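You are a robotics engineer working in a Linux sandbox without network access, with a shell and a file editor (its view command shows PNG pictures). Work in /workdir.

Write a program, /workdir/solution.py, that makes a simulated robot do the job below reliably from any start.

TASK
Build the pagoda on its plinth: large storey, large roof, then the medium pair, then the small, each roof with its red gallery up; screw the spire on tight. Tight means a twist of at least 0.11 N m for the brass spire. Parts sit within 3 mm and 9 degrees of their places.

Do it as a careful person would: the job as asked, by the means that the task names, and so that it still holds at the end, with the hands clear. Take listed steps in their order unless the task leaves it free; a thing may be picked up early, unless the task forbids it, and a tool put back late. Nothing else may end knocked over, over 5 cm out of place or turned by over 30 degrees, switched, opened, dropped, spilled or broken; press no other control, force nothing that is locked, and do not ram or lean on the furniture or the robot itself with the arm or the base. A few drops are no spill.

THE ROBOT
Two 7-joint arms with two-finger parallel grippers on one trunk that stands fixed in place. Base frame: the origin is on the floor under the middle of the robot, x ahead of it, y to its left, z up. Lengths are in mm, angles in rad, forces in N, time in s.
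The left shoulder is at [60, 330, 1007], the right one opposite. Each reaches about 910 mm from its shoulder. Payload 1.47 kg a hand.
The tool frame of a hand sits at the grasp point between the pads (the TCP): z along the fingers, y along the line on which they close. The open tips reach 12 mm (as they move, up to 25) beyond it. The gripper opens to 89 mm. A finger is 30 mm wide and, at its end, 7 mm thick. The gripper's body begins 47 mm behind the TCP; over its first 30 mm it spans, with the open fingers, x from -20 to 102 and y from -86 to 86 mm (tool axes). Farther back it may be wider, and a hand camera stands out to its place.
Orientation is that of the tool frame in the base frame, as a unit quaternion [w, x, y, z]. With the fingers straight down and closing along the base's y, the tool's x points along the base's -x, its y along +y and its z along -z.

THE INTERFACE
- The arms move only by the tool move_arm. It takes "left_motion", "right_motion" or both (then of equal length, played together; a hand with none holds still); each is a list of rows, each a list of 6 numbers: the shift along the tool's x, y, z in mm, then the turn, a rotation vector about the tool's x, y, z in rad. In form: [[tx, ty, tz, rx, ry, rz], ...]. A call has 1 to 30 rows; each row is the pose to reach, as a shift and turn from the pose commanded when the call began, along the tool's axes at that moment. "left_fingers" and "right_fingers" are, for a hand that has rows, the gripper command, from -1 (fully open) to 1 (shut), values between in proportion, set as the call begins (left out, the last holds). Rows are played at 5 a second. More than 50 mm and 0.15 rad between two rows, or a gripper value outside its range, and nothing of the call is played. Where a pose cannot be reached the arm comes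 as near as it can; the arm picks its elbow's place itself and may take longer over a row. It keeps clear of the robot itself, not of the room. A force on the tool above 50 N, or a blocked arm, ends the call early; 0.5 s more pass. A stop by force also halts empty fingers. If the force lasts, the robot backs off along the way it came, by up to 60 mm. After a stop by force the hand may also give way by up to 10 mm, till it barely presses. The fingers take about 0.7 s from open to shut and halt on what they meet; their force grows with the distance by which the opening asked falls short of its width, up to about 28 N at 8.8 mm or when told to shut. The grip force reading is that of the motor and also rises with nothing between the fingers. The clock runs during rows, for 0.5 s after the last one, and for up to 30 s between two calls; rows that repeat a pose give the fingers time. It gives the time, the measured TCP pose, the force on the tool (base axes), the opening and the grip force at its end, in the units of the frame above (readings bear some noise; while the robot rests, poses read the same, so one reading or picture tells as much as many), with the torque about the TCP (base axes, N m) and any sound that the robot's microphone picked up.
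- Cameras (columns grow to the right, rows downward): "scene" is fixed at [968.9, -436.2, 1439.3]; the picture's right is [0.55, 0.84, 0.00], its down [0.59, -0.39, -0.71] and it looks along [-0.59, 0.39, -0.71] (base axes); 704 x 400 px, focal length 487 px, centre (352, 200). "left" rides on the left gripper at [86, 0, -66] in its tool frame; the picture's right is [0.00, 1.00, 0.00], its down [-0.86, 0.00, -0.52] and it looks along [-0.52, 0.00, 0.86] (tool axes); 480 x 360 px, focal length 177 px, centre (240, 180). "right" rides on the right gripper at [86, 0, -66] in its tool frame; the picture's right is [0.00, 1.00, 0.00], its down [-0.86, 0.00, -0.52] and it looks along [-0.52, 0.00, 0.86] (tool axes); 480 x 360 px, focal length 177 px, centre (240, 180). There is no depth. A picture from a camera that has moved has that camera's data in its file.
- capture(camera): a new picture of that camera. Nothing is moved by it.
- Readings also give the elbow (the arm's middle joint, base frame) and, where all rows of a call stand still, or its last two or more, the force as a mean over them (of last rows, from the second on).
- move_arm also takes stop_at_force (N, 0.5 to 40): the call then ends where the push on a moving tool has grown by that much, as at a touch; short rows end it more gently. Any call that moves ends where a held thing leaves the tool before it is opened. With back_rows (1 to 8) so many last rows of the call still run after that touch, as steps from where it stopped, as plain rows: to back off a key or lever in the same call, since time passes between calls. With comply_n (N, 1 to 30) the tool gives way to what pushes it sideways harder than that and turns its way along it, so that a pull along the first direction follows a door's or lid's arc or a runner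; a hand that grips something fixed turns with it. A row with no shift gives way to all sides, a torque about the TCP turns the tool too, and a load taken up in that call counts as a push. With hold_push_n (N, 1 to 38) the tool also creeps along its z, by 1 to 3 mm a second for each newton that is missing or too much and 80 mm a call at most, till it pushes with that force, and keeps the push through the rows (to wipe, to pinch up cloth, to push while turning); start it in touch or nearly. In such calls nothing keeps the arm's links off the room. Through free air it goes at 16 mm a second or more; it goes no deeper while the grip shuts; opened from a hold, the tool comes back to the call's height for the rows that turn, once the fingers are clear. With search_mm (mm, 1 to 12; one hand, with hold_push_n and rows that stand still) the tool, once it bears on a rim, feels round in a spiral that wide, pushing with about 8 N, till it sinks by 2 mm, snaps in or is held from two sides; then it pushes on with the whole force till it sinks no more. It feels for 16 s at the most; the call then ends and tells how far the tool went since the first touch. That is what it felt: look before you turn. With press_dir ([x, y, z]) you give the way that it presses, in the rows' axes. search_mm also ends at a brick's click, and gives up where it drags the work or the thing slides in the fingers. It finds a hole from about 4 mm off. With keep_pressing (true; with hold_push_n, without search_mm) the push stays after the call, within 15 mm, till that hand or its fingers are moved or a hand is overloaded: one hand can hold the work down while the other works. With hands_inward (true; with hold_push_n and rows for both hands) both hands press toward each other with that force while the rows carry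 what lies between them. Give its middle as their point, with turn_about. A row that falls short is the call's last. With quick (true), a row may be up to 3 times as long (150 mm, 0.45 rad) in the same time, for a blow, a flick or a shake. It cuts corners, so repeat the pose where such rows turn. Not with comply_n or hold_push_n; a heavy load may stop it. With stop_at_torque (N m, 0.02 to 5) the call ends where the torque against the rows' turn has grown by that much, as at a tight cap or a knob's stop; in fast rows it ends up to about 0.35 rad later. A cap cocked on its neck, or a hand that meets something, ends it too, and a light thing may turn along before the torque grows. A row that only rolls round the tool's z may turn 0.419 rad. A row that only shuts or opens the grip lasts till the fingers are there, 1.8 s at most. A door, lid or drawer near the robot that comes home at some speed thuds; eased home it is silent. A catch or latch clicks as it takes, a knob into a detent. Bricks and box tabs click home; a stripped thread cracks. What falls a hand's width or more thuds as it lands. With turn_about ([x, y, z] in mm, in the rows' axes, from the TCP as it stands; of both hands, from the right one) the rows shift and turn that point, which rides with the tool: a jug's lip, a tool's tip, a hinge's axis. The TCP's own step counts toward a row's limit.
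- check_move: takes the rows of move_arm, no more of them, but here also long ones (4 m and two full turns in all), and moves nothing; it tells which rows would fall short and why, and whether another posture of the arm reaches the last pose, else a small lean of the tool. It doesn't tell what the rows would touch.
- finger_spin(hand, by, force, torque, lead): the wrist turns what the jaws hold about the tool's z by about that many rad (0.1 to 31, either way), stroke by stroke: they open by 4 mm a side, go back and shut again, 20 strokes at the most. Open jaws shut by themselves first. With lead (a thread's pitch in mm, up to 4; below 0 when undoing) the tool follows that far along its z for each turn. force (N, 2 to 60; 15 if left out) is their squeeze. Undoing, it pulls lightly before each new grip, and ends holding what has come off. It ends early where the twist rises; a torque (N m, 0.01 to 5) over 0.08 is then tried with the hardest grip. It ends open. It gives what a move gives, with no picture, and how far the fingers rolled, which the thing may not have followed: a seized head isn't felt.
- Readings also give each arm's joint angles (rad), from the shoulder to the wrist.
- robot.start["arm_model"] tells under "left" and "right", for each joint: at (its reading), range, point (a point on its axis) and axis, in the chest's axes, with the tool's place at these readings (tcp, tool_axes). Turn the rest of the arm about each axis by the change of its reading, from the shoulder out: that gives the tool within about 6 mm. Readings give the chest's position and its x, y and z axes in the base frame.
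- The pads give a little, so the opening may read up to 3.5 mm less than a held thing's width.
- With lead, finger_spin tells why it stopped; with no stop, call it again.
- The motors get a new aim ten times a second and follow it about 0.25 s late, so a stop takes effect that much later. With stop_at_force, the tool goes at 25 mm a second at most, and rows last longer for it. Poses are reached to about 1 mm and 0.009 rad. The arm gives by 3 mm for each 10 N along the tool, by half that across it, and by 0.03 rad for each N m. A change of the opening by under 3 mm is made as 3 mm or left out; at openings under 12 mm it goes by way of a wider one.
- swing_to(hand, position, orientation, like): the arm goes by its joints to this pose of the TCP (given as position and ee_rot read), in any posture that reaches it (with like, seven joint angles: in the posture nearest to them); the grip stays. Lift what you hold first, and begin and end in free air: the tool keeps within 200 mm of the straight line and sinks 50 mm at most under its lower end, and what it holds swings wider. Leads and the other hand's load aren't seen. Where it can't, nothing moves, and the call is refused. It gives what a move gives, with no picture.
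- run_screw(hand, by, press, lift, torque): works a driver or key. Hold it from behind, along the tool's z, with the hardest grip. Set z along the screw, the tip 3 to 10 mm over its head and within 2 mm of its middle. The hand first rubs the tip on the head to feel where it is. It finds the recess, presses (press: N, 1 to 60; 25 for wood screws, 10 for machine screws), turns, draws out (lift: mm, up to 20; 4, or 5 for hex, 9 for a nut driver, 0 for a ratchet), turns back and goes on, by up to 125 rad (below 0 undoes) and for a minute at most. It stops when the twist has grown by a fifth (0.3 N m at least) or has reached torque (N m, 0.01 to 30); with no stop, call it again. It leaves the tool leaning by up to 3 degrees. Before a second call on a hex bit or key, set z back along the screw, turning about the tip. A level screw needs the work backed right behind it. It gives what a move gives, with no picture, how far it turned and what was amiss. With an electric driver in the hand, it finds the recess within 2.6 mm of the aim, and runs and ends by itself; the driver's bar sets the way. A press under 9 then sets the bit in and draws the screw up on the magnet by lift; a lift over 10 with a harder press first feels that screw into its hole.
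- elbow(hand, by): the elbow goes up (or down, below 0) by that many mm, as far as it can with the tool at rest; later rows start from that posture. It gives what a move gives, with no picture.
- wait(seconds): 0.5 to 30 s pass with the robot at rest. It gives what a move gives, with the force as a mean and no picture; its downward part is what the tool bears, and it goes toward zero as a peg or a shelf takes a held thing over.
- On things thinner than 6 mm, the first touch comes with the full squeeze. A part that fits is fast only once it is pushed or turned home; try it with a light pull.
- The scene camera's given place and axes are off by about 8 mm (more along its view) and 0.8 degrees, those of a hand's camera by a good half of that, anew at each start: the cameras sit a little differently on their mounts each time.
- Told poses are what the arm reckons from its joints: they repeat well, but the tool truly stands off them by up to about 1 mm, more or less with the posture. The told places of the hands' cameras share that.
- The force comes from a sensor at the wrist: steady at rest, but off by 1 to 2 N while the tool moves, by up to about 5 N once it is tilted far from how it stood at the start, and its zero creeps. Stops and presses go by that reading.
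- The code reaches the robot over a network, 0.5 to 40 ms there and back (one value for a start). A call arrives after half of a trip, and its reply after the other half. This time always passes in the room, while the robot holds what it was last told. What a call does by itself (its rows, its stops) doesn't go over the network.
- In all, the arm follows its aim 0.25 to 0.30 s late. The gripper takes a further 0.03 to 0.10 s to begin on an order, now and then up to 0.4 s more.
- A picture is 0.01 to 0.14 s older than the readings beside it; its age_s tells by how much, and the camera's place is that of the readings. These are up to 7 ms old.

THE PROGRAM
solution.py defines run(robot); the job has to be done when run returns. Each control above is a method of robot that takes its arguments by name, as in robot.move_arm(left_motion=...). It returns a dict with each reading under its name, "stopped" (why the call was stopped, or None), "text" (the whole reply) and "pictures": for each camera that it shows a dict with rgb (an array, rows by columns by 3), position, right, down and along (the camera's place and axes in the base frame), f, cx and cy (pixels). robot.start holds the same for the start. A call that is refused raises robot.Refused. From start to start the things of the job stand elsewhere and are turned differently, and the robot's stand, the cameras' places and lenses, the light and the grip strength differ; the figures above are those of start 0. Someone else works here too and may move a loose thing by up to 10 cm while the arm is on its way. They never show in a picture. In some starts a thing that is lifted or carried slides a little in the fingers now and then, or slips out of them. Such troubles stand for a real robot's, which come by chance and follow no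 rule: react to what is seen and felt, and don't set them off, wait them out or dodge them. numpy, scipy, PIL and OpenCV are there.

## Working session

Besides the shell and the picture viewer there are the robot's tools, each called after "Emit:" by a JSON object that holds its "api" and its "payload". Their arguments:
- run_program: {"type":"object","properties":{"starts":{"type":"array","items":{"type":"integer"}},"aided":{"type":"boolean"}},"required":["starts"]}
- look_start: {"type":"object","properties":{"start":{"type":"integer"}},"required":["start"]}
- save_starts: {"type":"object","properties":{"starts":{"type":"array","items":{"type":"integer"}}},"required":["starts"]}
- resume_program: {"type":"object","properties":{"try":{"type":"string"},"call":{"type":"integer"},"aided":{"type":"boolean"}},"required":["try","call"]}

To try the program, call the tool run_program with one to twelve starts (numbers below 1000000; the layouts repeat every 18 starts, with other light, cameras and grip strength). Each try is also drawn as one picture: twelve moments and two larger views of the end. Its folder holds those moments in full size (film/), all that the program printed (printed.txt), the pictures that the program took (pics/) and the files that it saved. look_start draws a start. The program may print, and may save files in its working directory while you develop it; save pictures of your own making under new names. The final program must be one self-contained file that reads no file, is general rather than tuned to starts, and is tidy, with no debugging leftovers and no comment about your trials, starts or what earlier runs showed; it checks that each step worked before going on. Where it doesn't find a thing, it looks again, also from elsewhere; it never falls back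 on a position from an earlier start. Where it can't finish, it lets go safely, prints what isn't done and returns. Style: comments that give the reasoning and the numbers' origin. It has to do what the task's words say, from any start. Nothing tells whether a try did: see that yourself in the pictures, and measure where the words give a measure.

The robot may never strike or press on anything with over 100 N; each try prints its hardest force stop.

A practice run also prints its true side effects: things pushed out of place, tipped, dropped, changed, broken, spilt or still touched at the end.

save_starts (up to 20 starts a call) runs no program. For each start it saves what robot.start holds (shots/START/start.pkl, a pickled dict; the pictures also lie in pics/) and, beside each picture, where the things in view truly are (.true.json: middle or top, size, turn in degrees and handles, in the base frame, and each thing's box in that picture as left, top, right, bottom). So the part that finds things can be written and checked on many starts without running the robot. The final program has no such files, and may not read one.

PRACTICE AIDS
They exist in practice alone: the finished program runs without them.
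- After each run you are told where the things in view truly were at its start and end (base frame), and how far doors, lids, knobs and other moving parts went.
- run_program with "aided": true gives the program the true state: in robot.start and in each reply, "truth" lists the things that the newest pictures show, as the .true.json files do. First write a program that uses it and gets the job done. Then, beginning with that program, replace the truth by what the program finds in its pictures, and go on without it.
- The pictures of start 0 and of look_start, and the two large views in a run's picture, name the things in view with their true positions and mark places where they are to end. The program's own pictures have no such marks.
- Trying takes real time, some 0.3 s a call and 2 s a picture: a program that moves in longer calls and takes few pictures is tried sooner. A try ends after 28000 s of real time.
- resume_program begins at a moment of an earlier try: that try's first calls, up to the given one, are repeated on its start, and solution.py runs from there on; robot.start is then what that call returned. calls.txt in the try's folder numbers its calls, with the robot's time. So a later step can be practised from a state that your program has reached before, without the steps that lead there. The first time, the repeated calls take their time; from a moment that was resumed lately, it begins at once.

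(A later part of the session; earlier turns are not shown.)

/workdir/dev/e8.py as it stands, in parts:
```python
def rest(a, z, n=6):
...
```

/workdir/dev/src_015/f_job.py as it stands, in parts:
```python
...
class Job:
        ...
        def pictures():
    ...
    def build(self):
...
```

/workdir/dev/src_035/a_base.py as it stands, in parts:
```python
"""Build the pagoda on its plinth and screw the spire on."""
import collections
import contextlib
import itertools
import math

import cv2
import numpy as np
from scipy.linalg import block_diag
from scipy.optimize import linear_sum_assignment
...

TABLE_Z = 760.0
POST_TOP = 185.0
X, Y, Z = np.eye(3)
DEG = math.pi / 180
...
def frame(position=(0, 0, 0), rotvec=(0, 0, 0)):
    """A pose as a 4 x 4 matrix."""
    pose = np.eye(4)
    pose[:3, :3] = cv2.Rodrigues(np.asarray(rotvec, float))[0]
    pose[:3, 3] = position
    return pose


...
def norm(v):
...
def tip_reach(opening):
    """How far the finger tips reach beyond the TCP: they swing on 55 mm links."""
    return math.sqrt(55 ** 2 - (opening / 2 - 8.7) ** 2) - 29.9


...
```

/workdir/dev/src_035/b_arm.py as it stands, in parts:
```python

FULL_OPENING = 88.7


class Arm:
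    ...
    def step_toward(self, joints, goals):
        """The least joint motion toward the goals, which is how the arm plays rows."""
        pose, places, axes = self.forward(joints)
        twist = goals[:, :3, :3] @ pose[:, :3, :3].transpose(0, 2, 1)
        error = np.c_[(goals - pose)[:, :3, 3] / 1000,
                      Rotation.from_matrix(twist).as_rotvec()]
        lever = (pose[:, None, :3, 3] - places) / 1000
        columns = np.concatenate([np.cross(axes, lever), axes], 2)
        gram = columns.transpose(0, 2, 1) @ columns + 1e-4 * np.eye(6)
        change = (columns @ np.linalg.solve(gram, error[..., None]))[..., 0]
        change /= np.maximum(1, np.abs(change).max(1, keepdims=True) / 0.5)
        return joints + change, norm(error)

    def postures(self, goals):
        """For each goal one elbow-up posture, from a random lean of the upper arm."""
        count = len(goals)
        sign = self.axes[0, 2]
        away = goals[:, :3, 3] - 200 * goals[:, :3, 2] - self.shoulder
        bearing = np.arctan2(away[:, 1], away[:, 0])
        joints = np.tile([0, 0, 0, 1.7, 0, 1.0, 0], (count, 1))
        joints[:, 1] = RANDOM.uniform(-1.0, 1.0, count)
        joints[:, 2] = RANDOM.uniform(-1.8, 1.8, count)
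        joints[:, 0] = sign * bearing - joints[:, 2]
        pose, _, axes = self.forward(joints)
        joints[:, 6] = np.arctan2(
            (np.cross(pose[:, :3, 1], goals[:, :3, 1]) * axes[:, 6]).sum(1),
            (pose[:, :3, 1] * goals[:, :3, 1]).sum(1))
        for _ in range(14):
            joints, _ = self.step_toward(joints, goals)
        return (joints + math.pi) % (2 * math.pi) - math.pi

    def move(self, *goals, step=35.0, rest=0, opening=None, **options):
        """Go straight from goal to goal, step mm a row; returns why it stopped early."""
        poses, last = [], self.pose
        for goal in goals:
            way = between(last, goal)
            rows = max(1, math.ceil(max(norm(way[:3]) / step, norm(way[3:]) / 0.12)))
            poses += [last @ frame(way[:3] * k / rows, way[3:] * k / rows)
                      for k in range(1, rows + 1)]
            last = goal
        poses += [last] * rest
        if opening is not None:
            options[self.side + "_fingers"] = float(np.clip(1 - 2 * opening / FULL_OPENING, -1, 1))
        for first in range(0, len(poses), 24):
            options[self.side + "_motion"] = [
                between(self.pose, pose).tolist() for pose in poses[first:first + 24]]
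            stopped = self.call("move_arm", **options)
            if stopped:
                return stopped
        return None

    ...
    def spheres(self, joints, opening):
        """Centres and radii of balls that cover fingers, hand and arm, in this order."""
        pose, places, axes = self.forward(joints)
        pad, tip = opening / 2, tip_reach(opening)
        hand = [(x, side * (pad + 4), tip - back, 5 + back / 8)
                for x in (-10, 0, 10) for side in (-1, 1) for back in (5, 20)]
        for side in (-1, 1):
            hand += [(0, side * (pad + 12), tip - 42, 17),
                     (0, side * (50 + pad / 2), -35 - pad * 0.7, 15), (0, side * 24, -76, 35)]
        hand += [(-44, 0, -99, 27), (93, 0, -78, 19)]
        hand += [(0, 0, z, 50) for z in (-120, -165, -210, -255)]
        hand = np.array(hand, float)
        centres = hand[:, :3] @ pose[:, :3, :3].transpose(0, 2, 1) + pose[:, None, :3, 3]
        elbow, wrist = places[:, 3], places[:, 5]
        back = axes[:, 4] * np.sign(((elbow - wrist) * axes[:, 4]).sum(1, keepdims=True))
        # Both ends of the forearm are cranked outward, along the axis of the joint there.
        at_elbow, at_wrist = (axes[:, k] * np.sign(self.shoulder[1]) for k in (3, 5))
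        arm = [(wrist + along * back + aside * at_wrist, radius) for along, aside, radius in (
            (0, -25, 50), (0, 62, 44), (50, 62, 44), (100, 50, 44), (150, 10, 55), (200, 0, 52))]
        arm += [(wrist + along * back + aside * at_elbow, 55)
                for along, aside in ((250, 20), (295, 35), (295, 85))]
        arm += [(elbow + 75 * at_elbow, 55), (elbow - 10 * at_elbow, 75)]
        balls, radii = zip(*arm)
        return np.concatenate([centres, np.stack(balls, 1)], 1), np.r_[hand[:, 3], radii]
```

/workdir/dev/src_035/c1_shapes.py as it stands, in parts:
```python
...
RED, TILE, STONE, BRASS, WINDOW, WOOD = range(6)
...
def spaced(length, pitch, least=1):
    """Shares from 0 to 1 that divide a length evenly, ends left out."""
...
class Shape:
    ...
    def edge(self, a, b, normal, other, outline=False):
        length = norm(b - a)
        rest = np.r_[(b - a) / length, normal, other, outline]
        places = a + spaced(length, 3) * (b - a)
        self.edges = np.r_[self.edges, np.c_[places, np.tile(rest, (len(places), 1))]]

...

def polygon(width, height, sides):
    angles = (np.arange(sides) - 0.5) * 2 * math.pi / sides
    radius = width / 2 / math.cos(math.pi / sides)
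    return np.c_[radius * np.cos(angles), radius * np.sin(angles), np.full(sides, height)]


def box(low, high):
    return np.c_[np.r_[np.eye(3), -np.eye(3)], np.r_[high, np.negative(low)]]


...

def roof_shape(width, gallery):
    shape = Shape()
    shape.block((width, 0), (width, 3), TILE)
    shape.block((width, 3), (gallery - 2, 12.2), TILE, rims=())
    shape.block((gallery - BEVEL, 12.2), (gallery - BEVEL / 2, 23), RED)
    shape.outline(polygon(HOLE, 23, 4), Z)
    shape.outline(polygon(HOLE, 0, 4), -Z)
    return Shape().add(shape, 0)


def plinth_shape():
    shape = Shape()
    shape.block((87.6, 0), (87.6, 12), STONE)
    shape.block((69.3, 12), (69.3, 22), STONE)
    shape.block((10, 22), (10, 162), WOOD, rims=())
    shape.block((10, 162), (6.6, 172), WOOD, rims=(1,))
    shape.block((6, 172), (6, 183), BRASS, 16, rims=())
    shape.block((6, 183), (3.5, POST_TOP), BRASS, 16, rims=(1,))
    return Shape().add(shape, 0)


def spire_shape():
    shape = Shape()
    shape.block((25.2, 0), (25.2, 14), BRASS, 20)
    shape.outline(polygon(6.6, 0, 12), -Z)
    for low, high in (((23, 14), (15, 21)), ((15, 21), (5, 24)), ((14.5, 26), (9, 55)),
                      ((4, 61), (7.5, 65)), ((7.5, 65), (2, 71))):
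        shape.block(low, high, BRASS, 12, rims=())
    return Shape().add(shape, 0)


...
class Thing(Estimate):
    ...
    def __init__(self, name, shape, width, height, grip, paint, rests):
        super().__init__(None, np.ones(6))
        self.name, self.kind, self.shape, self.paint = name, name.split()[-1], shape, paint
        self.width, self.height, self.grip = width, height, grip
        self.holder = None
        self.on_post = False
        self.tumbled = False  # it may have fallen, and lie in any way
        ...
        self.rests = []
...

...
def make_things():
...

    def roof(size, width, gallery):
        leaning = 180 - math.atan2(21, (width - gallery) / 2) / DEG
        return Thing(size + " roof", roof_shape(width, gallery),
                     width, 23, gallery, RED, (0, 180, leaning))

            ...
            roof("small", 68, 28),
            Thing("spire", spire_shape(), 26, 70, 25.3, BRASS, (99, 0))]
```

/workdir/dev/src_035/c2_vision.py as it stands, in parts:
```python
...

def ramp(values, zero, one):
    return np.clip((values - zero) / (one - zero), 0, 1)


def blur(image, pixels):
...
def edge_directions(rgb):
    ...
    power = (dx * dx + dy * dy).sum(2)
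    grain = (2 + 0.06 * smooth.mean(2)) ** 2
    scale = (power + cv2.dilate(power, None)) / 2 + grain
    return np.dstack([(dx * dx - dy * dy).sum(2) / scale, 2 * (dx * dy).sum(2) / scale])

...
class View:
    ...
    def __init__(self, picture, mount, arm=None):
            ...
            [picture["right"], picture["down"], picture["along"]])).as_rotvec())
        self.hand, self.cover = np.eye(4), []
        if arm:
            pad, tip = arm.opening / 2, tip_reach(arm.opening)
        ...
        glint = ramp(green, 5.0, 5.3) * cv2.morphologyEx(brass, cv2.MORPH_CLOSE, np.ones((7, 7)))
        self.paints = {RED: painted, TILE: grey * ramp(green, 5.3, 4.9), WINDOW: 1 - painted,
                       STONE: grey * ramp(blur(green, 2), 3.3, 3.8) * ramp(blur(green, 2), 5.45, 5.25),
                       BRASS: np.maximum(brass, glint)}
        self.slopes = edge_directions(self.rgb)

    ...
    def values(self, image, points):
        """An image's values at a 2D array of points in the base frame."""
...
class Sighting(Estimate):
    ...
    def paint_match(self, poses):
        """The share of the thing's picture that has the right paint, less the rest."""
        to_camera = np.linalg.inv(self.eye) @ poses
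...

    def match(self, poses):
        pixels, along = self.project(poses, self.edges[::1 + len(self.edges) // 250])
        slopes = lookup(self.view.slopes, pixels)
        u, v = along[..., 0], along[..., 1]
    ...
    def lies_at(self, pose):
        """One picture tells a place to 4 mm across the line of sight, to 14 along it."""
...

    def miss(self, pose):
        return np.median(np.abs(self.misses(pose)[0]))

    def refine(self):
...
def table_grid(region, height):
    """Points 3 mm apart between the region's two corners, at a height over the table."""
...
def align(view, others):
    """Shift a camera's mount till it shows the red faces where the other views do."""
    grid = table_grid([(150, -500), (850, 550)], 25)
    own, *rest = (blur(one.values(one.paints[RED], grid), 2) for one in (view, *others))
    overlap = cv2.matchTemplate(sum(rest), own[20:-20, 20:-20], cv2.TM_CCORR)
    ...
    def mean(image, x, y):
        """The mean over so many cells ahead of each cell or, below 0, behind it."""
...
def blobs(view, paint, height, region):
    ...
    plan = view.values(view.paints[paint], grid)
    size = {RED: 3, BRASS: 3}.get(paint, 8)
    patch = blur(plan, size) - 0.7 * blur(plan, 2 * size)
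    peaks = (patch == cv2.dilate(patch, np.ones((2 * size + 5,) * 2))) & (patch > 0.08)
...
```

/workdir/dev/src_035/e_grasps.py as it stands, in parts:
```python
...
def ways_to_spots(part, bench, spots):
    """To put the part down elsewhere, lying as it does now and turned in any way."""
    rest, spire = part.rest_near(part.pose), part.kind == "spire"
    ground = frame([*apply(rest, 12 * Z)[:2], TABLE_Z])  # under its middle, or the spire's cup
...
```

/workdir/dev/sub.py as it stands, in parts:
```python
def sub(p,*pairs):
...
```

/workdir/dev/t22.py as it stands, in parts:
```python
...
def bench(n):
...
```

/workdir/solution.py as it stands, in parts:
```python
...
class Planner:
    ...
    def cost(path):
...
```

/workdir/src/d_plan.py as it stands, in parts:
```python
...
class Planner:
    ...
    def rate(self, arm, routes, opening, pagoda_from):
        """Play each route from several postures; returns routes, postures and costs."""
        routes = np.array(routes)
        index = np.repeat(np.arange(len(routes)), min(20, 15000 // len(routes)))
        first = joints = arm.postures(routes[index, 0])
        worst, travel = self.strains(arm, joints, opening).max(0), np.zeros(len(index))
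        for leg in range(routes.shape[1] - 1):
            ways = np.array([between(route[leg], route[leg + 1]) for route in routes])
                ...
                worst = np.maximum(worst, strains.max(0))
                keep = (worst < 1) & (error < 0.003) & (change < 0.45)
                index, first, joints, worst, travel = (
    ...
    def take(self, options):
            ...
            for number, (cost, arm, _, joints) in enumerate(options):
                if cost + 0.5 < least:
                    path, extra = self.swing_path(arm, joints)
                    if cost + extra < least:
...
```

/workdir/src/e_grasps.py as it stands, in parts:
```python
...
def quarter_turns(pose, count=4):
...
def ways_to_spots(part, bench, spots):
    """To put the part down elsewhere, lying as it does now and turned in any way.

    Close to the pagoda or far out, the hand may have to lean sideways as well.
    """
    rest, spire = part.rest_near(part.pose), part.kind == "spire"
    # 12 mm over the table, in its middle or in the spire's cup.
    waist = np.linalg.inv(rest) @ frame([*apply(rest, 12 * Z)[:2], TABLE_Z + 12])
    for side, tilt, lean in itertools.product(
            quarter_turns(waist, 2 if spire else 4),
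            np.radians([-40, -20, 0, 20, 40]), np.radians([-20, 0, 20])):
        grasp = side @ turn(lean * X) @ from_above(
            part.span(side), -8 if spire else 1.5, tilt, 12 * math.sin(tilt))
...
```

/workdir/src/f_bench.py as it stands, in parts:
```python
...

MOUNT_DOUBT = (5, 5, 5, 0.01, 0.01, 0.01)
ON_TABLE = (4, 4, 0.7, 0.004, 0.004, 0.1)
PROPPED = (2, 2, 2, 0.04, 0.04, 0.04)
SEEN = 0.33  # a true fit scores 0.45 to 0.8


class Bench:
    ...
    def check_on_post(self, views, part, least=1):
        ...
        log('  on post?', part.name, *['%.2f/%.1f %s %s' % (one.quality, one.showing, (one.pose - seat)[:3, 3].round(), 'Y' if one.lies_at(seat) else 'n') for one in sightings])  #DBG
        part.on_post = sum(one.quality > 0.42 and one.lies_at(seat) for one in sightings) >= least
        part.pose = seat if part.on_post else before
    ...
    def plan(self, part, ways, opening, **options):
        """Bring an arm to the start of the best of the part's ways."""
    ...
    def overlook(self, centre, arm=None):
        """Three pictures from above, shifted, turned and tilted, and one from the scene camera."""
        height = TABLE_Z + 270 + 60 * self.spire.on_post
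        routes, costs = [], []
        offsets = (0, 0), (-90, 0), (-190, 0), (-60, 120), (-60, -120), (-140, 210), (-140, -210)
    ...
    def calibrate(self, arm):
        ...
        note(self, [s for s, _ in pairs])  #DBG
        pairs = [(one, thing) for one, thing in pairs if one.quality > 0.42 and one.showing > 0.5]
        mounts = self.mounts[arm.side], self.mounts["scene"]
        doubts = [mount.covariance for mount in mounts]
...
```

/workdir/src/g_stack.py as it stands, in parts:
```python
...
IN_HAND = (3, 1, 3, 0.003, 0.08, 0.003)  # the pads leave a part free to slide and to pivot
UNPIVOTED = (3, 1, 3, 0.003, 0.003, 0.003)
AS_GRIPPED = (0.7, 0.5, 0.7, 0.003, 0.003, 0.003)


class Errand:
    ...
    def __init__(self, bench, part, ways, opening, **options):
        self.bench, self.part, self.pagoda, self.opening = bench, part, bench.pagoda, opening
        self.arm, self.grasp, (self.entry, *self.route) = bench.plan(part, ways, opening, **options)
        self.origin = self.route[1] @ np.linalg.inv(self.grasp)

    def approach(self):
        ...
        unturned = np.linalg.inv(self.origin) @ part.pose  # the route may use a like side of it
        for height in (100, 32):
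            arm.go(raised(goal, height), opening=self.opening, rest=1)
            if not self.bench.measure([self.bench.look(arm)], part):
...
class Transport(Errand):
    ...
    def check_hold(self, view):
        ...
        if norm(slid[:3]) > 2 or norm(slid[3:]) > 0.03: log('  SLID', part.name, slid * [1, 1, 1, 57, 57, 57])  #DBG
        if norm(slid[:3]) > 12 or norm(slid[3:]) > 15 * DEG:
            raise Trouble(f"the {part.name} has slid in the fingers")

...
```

```bash
cd /workdir && for r in 1 16 78; do echo == $r; grep -v "> [a-z_]* hardest\|> [a-z_]* stops so\|on post\|lower\|state\|spots\|find\|saw plinth\|calib" runs/040_start$r/log.txt | grep -B5 -A1 "TROUBLE\|50 N" | cut -c1-210 | head -44; done
```

```text
== 1
 66  123 large roof
 67  123   plan right 850 2.4 [ 0.77  0.54 -0.33  1.39  0.47  1.02 -2.51] 0.27
 72  138   saw large roof [0.76] res [0.17] moved [-0.1 -0.1 -0.1] [ 0.   0.1 -0. ] err [-0.3  0.5 -0.6]
 74  139   saw large roof [0.82] res [0.15] moved [ 0.2 -0.1 -0.3] [0.1 0.1 0.1] err [-0.1  0.4 -0.8]
 76  142   grip 21.6 0.0
 77  144 TROUBLE the large roof is not where it should be
 79  149   plan right 50 1.11 [ 0.44  0.31  0.04  1.47 -0.01  1.37 -0.91] 0.0
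--
154  284 medium roof
155  284   plan left 289 2.73 [ 0.33  0.65  0.57  1.38 -0.35  0.73 -0.82] 0.0
158  293   saw medium roof [0.74] res [0.18] moved [ 0.9 -0.6 -0.1] [0. 0. 0.] err [-0.2  0.9 -0.6]
160  295   saw medium roof [0.72] res [0.18] moved [ 0.1 -0.3  0.2] [0.1 0.1 0.2] err [-0.1  0.6 -0.3]
162  299   grip 0.0 15.2
163  301 TROUBLE the medium roof is not where it should be
165  305   plan left 9 2.14 [ 0.12  0.67  0.98  1.17 -0.54  1.55 -2.32] 0.0
--
240  454 small roof
241  454   plan right 602 2.38 [ 0.77  0.13 -0.02  1.91 -0.38  1.03 -0.14] 0.32
247  478   saw small roof [0.72] res [0.23] moved [-0.7 -0.   0.4] [0.  0.  0.3] err [-0.6  0.4 -0.1]
249  479   saw small roof [0.76] res [0.16] moved [ 0.1 -0.8 -0.3] [ 0.1 -0.1  0. ] err [-0.5 -0.4 -0.8]
251  483   grip 0.0 16.1
252  484 TROUBLE the small roof is not where it should be
254  488   plan right 15 1.15 [ 0.87  0.79 -0.85  0.91  0.57  1.64  2.77] 0.0
--
277  532   saw small roof [0.83] res [0.12] moved [-0.3 -0.1 -0.2] [0.1 0.1 0. ] err [ 0.1 -0.4  0.1]
285  544 spire
286  544   plan right 96 2.27 [ 0.75  0.69  0.27  1.07 -0.47  1.58 -2.59] 0.0
290  561   saw spire [0.74] res [0.24] moved [ 0.7  0.3 -0.1] [0.  0.  0.7] err [-0.2  0.6  0.1]
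292  562   saw spire [0.72] res [0.25] moved [ 1.9 -0.5 -1.3] [-0.   0.   0.5] err [ 1.5  0.3 -1.2]
293  564 TROUBLE a move was stopped in row 7 (right hand): the force on the tool changed by as much as was asked; the commanded pose now lies on the row's line, as far along as the tool got
295  569   plan right 50 1.14 [ 0.46  0.31  0.02  1.46 -0.01  1.37 -0.91] 0.0
== 16
 72  132 large roof
 73  132   plan right 840 2.29 [ 0.9   0.67  0.29  1.15 -0.53  1.23 -0.26] 0.0
 77  145   saw large roof [0.77] res [0.21] moved [-0.4  0.5  0.7] [-0.  -0.   0.1] err [ 0.6 -0.2  0.2]
 79  146   saw large roof [0.76] res [0.19] moved [ 0.2 -0.3  0.3] [ 0.1 -0.1  0.1] err [ 0.8 -0.6 -0.2]
 81  150   grip 0.0 16.8
 82  151 TROUBLE the large roof is not where it should be
 84  156   plan right 22 1.23 [ 0.86  0.7  -0.07  0.86  0.05  1.58  2.55] 0.0
--
120  222   plan left 607 2.31 [ 0.15  0.25 -0.64  1.77  0.51  1.28 -0.37] 0.0
125  253   saw medium storey [0.66] res [0.24] moved [-0.5  1.7 -0.2] [-0.  -0.  -0.5] err [-0.5  0.9 -0.2]
127  254   saw medium storey [0.63] res [0.22] moved [0.1 0.  0.1] [-0.1 -0.   0. ] err [-0.4  0.9  0.1]
129  258   grip 48.0 20.0
131  262   give up 32.9 181 41
136  272 TROUBLE a move was stopped in row 10 (left hand): the held thing left the tool; the commanded pose is now the measured one
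138  277   plan left 35 0.43 [ 0.61  0.09 -0.25  1.75  0.02  1.3   0.18] 0.0
--
161  323   saw medium storey [0.86] res [0.17] moved [ 0.1 -0.3 -0. ] [-0.   0.1  0. ] err [ 0.7 -0.3 -0.3]
170  341 medium roof
171  341   plan left 607 2.43 [ 0.84  0.23 -0.29  1.81  0.41  0.91  0.5 ] 0.0
175  355   saw medium roof [0.72] res [0.23] moved [0.2 0.6 0.3] [0.  0.  0.4] err [ 0.3  0.8 -0.2]
177  356   saw medium roof [0.68] res [0.22] moved [-0.4 -0.3 -0.2] [-0. -0. -0.] err [-0.1  0.5 -0.7]
178  359 TROUBLE a move was stopped in row 7 (left hand): the force on the tool changed by as much as was asked; the commanded pose now lies on the row's line, as far along as the tool got
180  363   plan left 42 0.4 [ 1.1   0.12 -0.7   1.75  0.08  1.3   0.99] 0.0
--
259  519 small roof
260  519   plan left 337 2.28 [ 0.82 -0.08  0.03  2.12 -0.37  1.18  0.29] 0.0
264  539   saw small roof [0.76] res [0.19] moved [-0.4 -0.7  0.3] [-0.   0.   0.2] err [ 0.3 -0.6 -0.2]
266  541   saw small roof [0.84] res [0.16] moved [-0.6  0.7  0.1] [-0.   0.   0.3] err [-0.2  0.1 -0.4]
268  544   grip 0.0 10.4
269  547 TROUBLE the small roof is not where it should be
271  551   plan left 42 0.32 [ 1.3   0.15 -0.93  1.75  0.12  1.31  0.95] 0.0
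--
298  599   SLID small roof [ 0.86 -0.33 -2.64  0.13 -3.65 -0.07]
314  622 spire
315  622   plan left 99 2.47 [-0.16  0.39  1.04  1.81 -0.73  1.01 -0.32] 0.0
319  632   saw spire [0.75] res [0.22] moved [-0.9  1.3  0. ] [ 0.1  0.  -0.5] err [-0.8 -0.   0.3]
321  634   saw spire [0.71] res [0.21] moved [ 0.1  0.8 -0.3] [-0.2 -0.   0.1] err [-0.7  0.8 -0.3]
322  636 TROUBLE a move was stopped in row 7 (left hand): the force on the tool changed by as much as was asked; the commanded pose now lies on the row's line, as far along as the tool got
324  640   plan left 42 0.4 [-1.54 -0.3   1.81  1.74  0.3   1.34  0.83] 0.0
== 78
 69  130   plan right 848 2.41 [ 0.93  0.23  0.13  1.77 -0.42  1.1  -0.04] 0.0
 73  144   saw large roof [0.73] res [0.21] moved [-0.3  0.4  0.7] [-0.   0.1  0.2] err [-0.5  1.   0.2]
 75  146   saw large roof [0.71] res [0.22] moved [ 0.1 -0.3  0.7] [-0.1  0.1  0.2] err [-0.3  0.7  0.2]
 77  149      > move_arm stopped in row 1 (right hand): the held thing left the tool; the commanded pose is now the measured one
 77  149   grip 0.0 20.3
 78  151 TROUBLE the large roof is not where it should be
 80  155   plan right 42 0.43 [ 0.58 -0.06  0.06  1.93  0.    1.27  0.03] 0.0
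--
 92  177   saw large roof [0.75] res [0.16] moved [-0.8 -0.1  0.1] [ 0.1 -0.   0.1] err [-0.1  0.  -0.4]
 94  179   saw large roof [0.77] res [0.16] moved [ 0.1  0.  -0.1] [ 0.  -0.1  0.3] err [-0.   0.  -0.6]
 96  182   grip 47.9 28.0
 98  185      > move_arm stopped in row 6 (right hand): the held thing left the tool; the commanded pose is now the measured one
 98  185   give up 0.0 141 100
 99  187 TROUBLE a move was stopped in row 6 (right hand): the held thing left the tool; the commanded pose is now the measured one
101  190   plan right 49 0.85 [ 0.43 -0.08  0.14  1.95  0.01  1.27 -0.83] 0.0
--
174  331   plan right 825 2.65 [ 0.9   0.51 -0.84  1.48  0.22  1.64 -2.04] 0.36
179  345   saw medium roof [0.72] res [0.21] moved [1.2 1.1 0.7] [ 0.  -0.1  0.3] err [0.4 0.7 0.2]
181  346   saw medium roof [0.66] res [0.27] moved [-0.2 -0.2  0.3] [ 0.   0.  -0.2] err [ 0.2  0.5 -0.2]
183  350      > move_arm stopped in row 2 (right hand): the held thing left the tool; the commanded pose is now the measured one
183  350   grip 0.0 17.7
184  351 TROUBLE the medium roof is not where it should be
186  356   plan right 49 0.47 [ 0.59 -0.08 -0.01  1.95 -0.    1.27 -0.82] 0.0
195  366   plan right 73 1.61 [ 1.26 -0.35 -0.71  2.24 -0.78  1.32 -1.22] 0.0
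199  383   saw medium roof [0.73] res [0.14] moved [0.8 0.2 0.1] [ 0.  -0.1 -0.1] err [ 0.2  0.2 -0.4]
201  384   poor medium roof [np.float64(0.17)]
201  384 TROUBLE the medium roof is not where it should be
203  389   plan right 42 0.45 [ 1.17 -0.07 -0.51  1.93 -0.04  1.27  0.06] 0.0
--
275  526   plan right 96 2.28 [ 1.1   0.05 -0.11  1.93 -0.22  1.44 -2.21] 0.0
278  539   saw small roof [0.65] res [0.22] moved [-0.3 -0.2  0.7] [-0.  0. -0.] err [-1.   0.4  0.2]
280  540   saw small roof [0.74] res [0.21] moved [ 1.  -0.2  0.7] [-0.   0.1  0. ] err [0.  0.2 0.2]
282  544      > move_arm stopped in row 2 (right hand): the held thing left the tool; the commanded pose is now the measured one
282  544   grip 0.0 22.7
283  546 TROUBLE the small roof is not where it should be
285  550   plan right 21 0.47 [ 0.98  0.2  -0.42  1.63  0.09  1.33  2.29] 0.0
--
308  598   saw small roof [0.77] res [0.19] moved [-0.5 -0.1 -0.3] [-0.1 -0.1  0. ] err [-0.7  0.3 -0. ]
316  611 spire
317  611   plan right 361 2.47 [ 0.62 -0.15  0.42  2.29  0.25  0.66 -2.03] 0.0
321  622   saw spire [0.55] res [0.31] moved [ 1.5 -1.7 -0.4] [-0.  -0.  -1.4] err [0.2 0.5 0.7]
323  623   saw spire [0.6] res [0.34] moved [-0.3  0.2 -0.6] [-0.  -0.   0.3] err [-0.1  0.6  0.5]
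324  626 TROUBLE a move was stopped in row 7 (right hand): the force on the tool changed by as much as was asked; the commanded pose now lies on the row's line, as far along as the tool got
326  630   plan right 49 0.36 [ 0.49 -0.08  0.08  1.95  0.01  1.27 -0.83] 0.0
```

```bash
cd /workdir && for r in 1 16; do grep -m1 -B6 -A2 "stops so far" runs/040_start$r/log.txt | cut -c1-260; done; grep -h "  grip" runs/040_start*/log.txt | awk '{printf "%s/%s ", $4,$5}'
```

```text
 66  123 large roof
 66  123   state 66
 67  123   spots [[522.0, 168.0], [522.0, 240.0], [549.0, 306.0]]
 67  123   plan right 850 2.4 [ 0.77  0.54 -0.33  1.39  0.47  1.02 -2.51] 0.27
 72  138   saw large roof [0.76] res [0.17] moved [-0.1 -0.1 -0.1] [ 0.   0.1 -0. ] err [-0.3  0.5 -0.6]
 74  139   saw large roof [0.82] res [0.15] moved [ 0.2 -0.1 -0.3] [0.1 0.1 0.1] err [-0.1  0.4 -0.8]
 76  142      > move_arm stops so far: 1, the hardest at 50 N | stopped in row 1 (right hand): the force on the tool passed its limit at 50 N (the readings are from after the stop); the commanded pose is now the measured one
 76  142   grip 21.6 0.0
 77  144      > move_arm stops so far: 1, the hardest at 50 N
 72  132 large roof
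 72  132   state 72
 73  132   spots [[441.0, 255.0], [489.0, 306.0], [420.0, 324.0]]
 73  132   plan right 840 2.29 [ 0.9   0.67  0.29  1.15 -0.53  1.23 -0.26] 0.0
 77  145   saw large roof [0.77] res [0.21] moved [-0.4  0.5  0.7] [-0.  -0.   0.1] err [ 0.6 -0.2  0.2]
 79  146   saw large roof [0.76] res [0.19] moved [ 0.2 -0.3  0.3] [ 0.1 -0.1  0.1] err [ 0.8 -0.6 -0.2]
 81  150      > move_arm stops so far: 1, the hardest at 50 N | stopped in row 1 (right hand): the force on the tool passed its limit at 50 N (the readings are from after the stop); the commanded pose is now the measured one
 81  150   grip 0.0 16.8
 82  151      > move_arm stops so far: 1, the hardest at 50 N
56.7/18.8 51.9/20.2 21.6/0.0 48.0/20.2 47.1/19.9 44.1/19.6 0.0/15.2 39.9/19.3 39.3/20.1 36.0/19.5 0.0/16.1 27.9/20.2 26.1/20.1 56.9/19.0 52.1/19.7 0.0/16.8 48.0/19.8 48.0/20.0 43.9/19.4 40.1/19.9 39.1/19.6 36.0/20.7 0.0/10.4 28.1/19.4 25.9/20.2 56.4/26.6 52.0/27.7 0.0/20.3 47.9/28.0 47.9/27.9 47.6/27.9 43.9/28.3 0.0/17.7 40.1/28.0 38.8/28.0 36.0/27.3 0.0/22.7 27.9/28.2 25.8/28.3 56.4/27.2 52.0/28.6 0.0/22.4 48.1/28.0 47.6/27.7 43.9/27.5 0.0/22.2 40.0/28.1 38.9/28.3 36.1/28.1 0.0/22.5 28.1/28.1 24.8/27.8 26.0/28.0 
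```

```bash
cd /workdir && python3 - <<'EOF'
import sys,glob,re; sys.path.insert(0,'dev')
from sub import *
sub('e_grasps.py',
('''    """To put the part down elsewhere, lying as it does now and turned in any way.

    Close to the pagoda or far out, the hand may have to lean sideways as well.
    """
''','''    """To put the part down elsewhere, lying as it does now and turned in any way."""
'''),
('''    for side, tilt, lean in itertools.product(
            quarter_turns(waist, 2 if spire else 4),
            np.radians([-40, -20, 0, 20, 40]), np.radians([-20, 0, 20])):
''','''    # Close to the pagoda the hand has to lean sideways; only a storey is tall enough for that.
    leans = np.radians([-20, 0, 20] if part.kind == "storey" else [0])
    for side, tilt, lean in itertools.product(
            quarter_turns(waist, 2 if spire else 4), np.radians([-40, -20, 0, 20, 40]), leans):
'''))
EOF
cat > build.sh <<'EOF'
#!/bin/sh
# ./build.sh -> debug build; ./build.sh final -> tidy build
cd /workdir
python3 - "$1" <<'PY'
import sys,glob
final=sys.argv[1]=='final'
parts=[''.join(l for l in open(f) if not(final and '#DBG' in l)).strip('\n') for f in sorted(glob.glob('src/[a-y]*.py' if final else 'src/*.py'))]
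open('solution.py','w').write('\n\n\n'.join(parts)+'\n')
PY
python3 -m py_compile solution.py; wc -l solution.py
EOF
./build.sh final; awk 'length>100{print FILENAME":"FNR": "$0}' solution.py; python3 -m pyflakes solution.py; python3 -m pycodestyle --max-line-length=100 solution.py | head; grep -n "log(\|note(\|report(\|Spy\|inject\|save(\|load(" solution.py
```

```text
1925 solution.py
solution.py:542:                        STONE: grey * ramp(blur(green, 2), 3.3, 3.8) * ramp(blur(green, 2), 5.45, 5.25),
solution.py:959:         """Postures that lead the empty hand to the goal posture through free air, and their cost."""
solution.py:1014:         """Swing to the option that costs least, the swing included; returns arm and route's number."""
solution.py:1431:         """Make sure of the things, and calibrate both hands' cameras while all of them lie apart."""
111:    def load(self):
533:        red, green, blue = np.log(blur(self.rgb, 0.7) + 8).transpose(2, 0, 1)
1810:    def load(self):
python3.13: No module named pyflakes
python3.13: No module named pycodestyle
```

```bash
cd /workdir && python3 - <<'EOF'
import sys; sys.path.insert(0,'dev')
from sub import *
sub('a_base.py',
('''"""Build the pagoda on its plinth and screw the spire on."""''',
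'''"""Build the pagoda on its plinth and screw the spire on.

Models of the parts are fitted to the cameras' pictures. A planner picks the arm, the grasp and a
route that clears the room. Each part is carried low, aimed at the post by sight, lowered by feel
and then looked at. One hand steadies the pagoda while the other turns the spire till the wrist
reads a twist well over the one asked for. After a mishap the table is searched anew.

Lengths are in mm, angles in rad, forces in N, twists in N m; poses are 4 x 4 matrices.
"""'''),
('''TABLE_Z = 760.0
POST_TOP = 185.0
''','''TABLE_Z = 760.0  # the table's top, over the floor
POST_TOP = 185.0  # the tip of the stud on the plinth's post, over the table
'''),
('''    """A pose as a 4 x 4 matrix."""''','''    """The pose at this position, turned by this rotation vector."""'''),
('''    """How far the finger tips reach beyond the TCP: they swing on 55 mm links."""''',
 '''    """How far the finger tips reach beyond the TCP: 12 to 25 mm, as they swing on 55 mm links."""'''))
sub('b_arm.py',
('FULL_OPENING = 88.7\n','# ---- The arms\n\nFULL_OPENING = 88.7  # what the open gripper reads\n'),
('''        gram = columns.transpose(0, 2, 1) @ columns + 1e-4 * np.eye(6)
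''','''        # Damping, and steps of 0.5 rad at most, keep this steady near singular postures.
        gram = columns.transpose(0, 2, 1) @ columns + 1e-4 * np.eye(6)
'''),
('''        joints = np.tile([0, 0, 0, 1.7, 0, 1.0, 0], (count, 1))
''','''        joints = np.tile([0, 0, 0, 1.7, 0, 1.0, 0], (count, 1))  # elbow and wrist half bent
'''),
('''        """Go straight from goal to goal, step mm a row; returns why it stopped early."""
''','''        """Go straight from goal to goal, step mm a row; returns why it stopped early.

        0.12 rad a row and 24 rows a call stay a fifth under the interface's limits.
        """
'''),
('''        """Centres and radii of balls that cover fingers, hand and arm, in this order."""
''','''        """Centres and radii of balls that cover fingers, hand and arm, as pictures show them."""
'''),
('''        for side in (-1, 1):
            hand +=''','''        for side in (-1, 1):  # the fingers' links and the gripper's body
            hand +='''),
('(93, 0, -78, 19)]\n','(93, 0, -78, 19)]  # the box at its back, and the camera\n'),
('(-120, -165, -210, -255)]\n','(-120, -165, -210, -255)]  # the wrist\n'))
sub('c1_shapes.py',
('''        places = a + spaced(length, 3) * (b - a)
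''','''        places = a + spaced(length, 3) * (b - a)  # 3 mm is about two pixels from above
'''),
('''def polygon(width, height, sides):
''','''def polygon(width, height, sides):
    """Corners of a level, regular polygon that is this wide across its flats."""
'''),
('''def box(low, high):
''','''def box(low, high):
    """The planes of a solid between two opposite corners."""
'''),
('''def roof_shape(width, gallery):
''','''def roof_shape(width, gallery):
    """Eaves, tiled slopes and the red gallery."""
'''),
('''def plinth_shape():
''','''def plinth_shape():
    """Two stone steps, the square post with its taper, and the threaded stud."""
'''),
('''def spire_shape():
''','''def spire_shape():
    """The cup with its threaded hole, then dome, rings and bud."""
'''),
('''        self.width, self.height, self.grip = width, height, grip
''','''        self.width, self.height = width, height
        self.grip = grip  # its width where the fingers take it
'''),
('''        leaning = 180 - math.atan2(21, (width - gallery) / 2) / DEG
''','''        leaning = 180 - math.atan2(21, (width - gallery) / 2) / DEG  # on its gallery and an eave
'''),
('BRASS, (99, 0))]','BRASS, (99, 0))]  # it lies with its bud down'))
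sub('c2_vision.py',
('''def ramp(values, zero, one):
''','''def ramp(values, zero, one):
    """A soft threshold, which goes from 0 to 1 between these two values."""
'''),
('''    grain = (2 + 0.06 * smooth.mean(2)) ** 2
''','''    grain = (2 + 0.06 * smooth.mean(2)) ** 2  # noise and wood grain grow with the brightness
'''),
('''        self.hand, self.cover = np.eye(4), []
''','''        self.hand, self.cover = np.eye(4), []  # cover: the gripper's solids, which hide things
'''),
('''        self.paints = {RED: painted, TILE: grey * ramp(green, 5.3, 4.9), WINDOW: 1 - painted,
                       STONE: grey * ramp(blur(green, 2), 3.3, 3.8) * ramp(blur(green, 2), 5.45, 5.25),
                       BRASS: np.maximum(brass, glint)}
''','''        # Tiles and stone are darker than paper (5.4); stone is lighter than black plastic (3.3).
        level = blur(green, 2)
        self.paints = {RED: painted, TILE: grey * ramp(green, 5.3, 4.9), WINDOW: 1 - painted,
                       STONE: grey * ramp(level, 3.3, 3.8) * ramp(level, 5.45, 5.25),
                       BRASS: np.maximum(brass, glint)}
'''),
('''        """The share of the thing's picture that has the right paint, less the rest."""''',
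 '''        """The share of the thing's picture that has the right paint; small patches count more."""'''),
('''    def match(self, poses):
''','''    def match(self, poses):
        """Score many poses by edges and paints, from about 250 points each, which is quick."""
'''),
('''    def miss(self, pose):
''','''    def miss(self, pose):
        """By how many pixels the pose typically misses the traced edges."""
'''),
('''    grid = table_grid([(150, -500), (850, 550)], 25)
''','''    grid = table_grid([(150, -500), (850, 550)], 25)  # the arms' reach, at the parts' height
'''),
('''    size = {RED: 3, BRASS: 3}.get(paint, 8)
''','''    size = 3 if paint in (RED, BRASS) else 8  # in cells, about a quarter of a patch's width
'''))
sub('d_plan.py',
('''        """Postures that lead the empty hand to the goal posture through free air, and their cost."""''',
 '''        """The best of some randomly bowed joint paths for the empty hand, and its cost."""'''),
('''        """Swing to the option that costs least, the swing included; returns arm and route's number."""''',
 '''        """Swing to the cheapest option, the swing included; returns arm and route's number."""'''),
('''        """Play each route from several postures; returns routes, postures and costs."""
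''','''        """Play each route from several postures; returns routes, postures and costs.

        The tightest route allowed costs 4, which is the scale for all other costs. From the leg
        pagoda_from on, the hand is meant to touch the pagoda.
        """
'''),
('''                keep = (worst < 1)''','''                # Drop what is ruled out, misses its goal by 3 mm or whips a joint round.
                keep = (worst < 1)'''),
('''                if cost + 0.5 < least:
''','''                if cost + 0.5 < least:  # a smaller gain isn't worth the search
'''))
sub('f_bench.py',
('''MOUNT_DOUBT = (5, 5, 5, 0.01, 0.01, 0.01)
ON_TABLE = (4, 4, 0.7, 0.004, 0.004, 0.1)
PROPPED = (2, 2, 2, 0.04, 0.04, 0.04)
SEEN = 0.33  # a true fit scores 0.45 to 0.8
''','''# Doubts: three shifts and three turns.
MOUNT_DOUBT = (5, 5, 5, 0.01, 0.01, 0.01)  # a camera is told to 8 mm and 0.8 degrees in all
ON_TABLE = (4, 4, 0.7, 0.004, 0.004, 0.1)  # the table fixes a thing's height and lean
PROPPED = (2, 2, 2, 0.04, 0.04, 0.04)  # a fallen one may lie on something else
SEEN, WELL_SEEN = 0.33, 0.42  # a true fit scores 0.45 to 0.8
'''),
("sum(one.quality > 0.42 and one.lies_at(seat) for one in sightings) >= least","least <= sum(one.quality > WELL_SEEN and one.lies_at(seat)\n                                    for one in sightings)"),
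("for one, thing in pairs if one.quality > 0.42 and one.showing > 0.5]","for one, thing in pairs\n                 if one.quality > WELL_SEEN and one.showing > 0.5]"),
('''        height = TABLE_Z + 270 + 60 * self.spire.on_post
''','''        height = TABLE_Z + POST_TOP + 85 + 60 * self.spire.on_post  # well over post and spire
'''),
('''        """Make sure of the things, and calibrate both hands' cameras while all of them lie apart."""''',
 '''        """Make sure of the things, and calibrate both hands' cameras while the parts lie apart."""'''))
sub('g_stack.py',
('''UNPIVOTED = (3, 1, 3, 0.003, 0.003, 0.003)
AS_GRIPPED = (0.7, 0.5, 0.7, 0.003, 0.003, 0.003)
''','''UNPIVOTED = (3, 1, 3, 0.003, 0.003, 0.003)  # it has only slid
AS_GRIPPED = (0.7, 0.5, 0.7, 0.003, 0.003, 0.003)  # it is off by the arm's own error alone
'''),
('''        self.arm, self.grasp, (self.entry, *self.route) = bench.plan(part, ways, opening, **options)
''','''        self.arm, self.grasp, route = bench.plan(part, ways, opening, **options)
        self.entry, *self.route = route  # then: above the part, at it, and onward
'''),
('''        for height in (100, 32):
''','''        for height in (100, 32):  # at 32 the finger tips still clear the part
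'''),
('''        if norm(slid[:3]) > 12 or norm(slid[3:]) > 15 * DEG:
''','''        if norm(slid[:3]) > 12 or norm(slid[3:]) > 15 * DEG:  # most of the pads' hold is gone
'''))
EOF
./build.sh final; awk 'length>100{print FILENAME":"FNR": "$0}' solution.py; ./build.sh
```

```text
1959 solution.py
solution.py:494:             Thing("spire", spire_shape(), 26, 70, 25.3, BRASS, (99, 0))]  # it lies with its bud down
2085 solution.py
```

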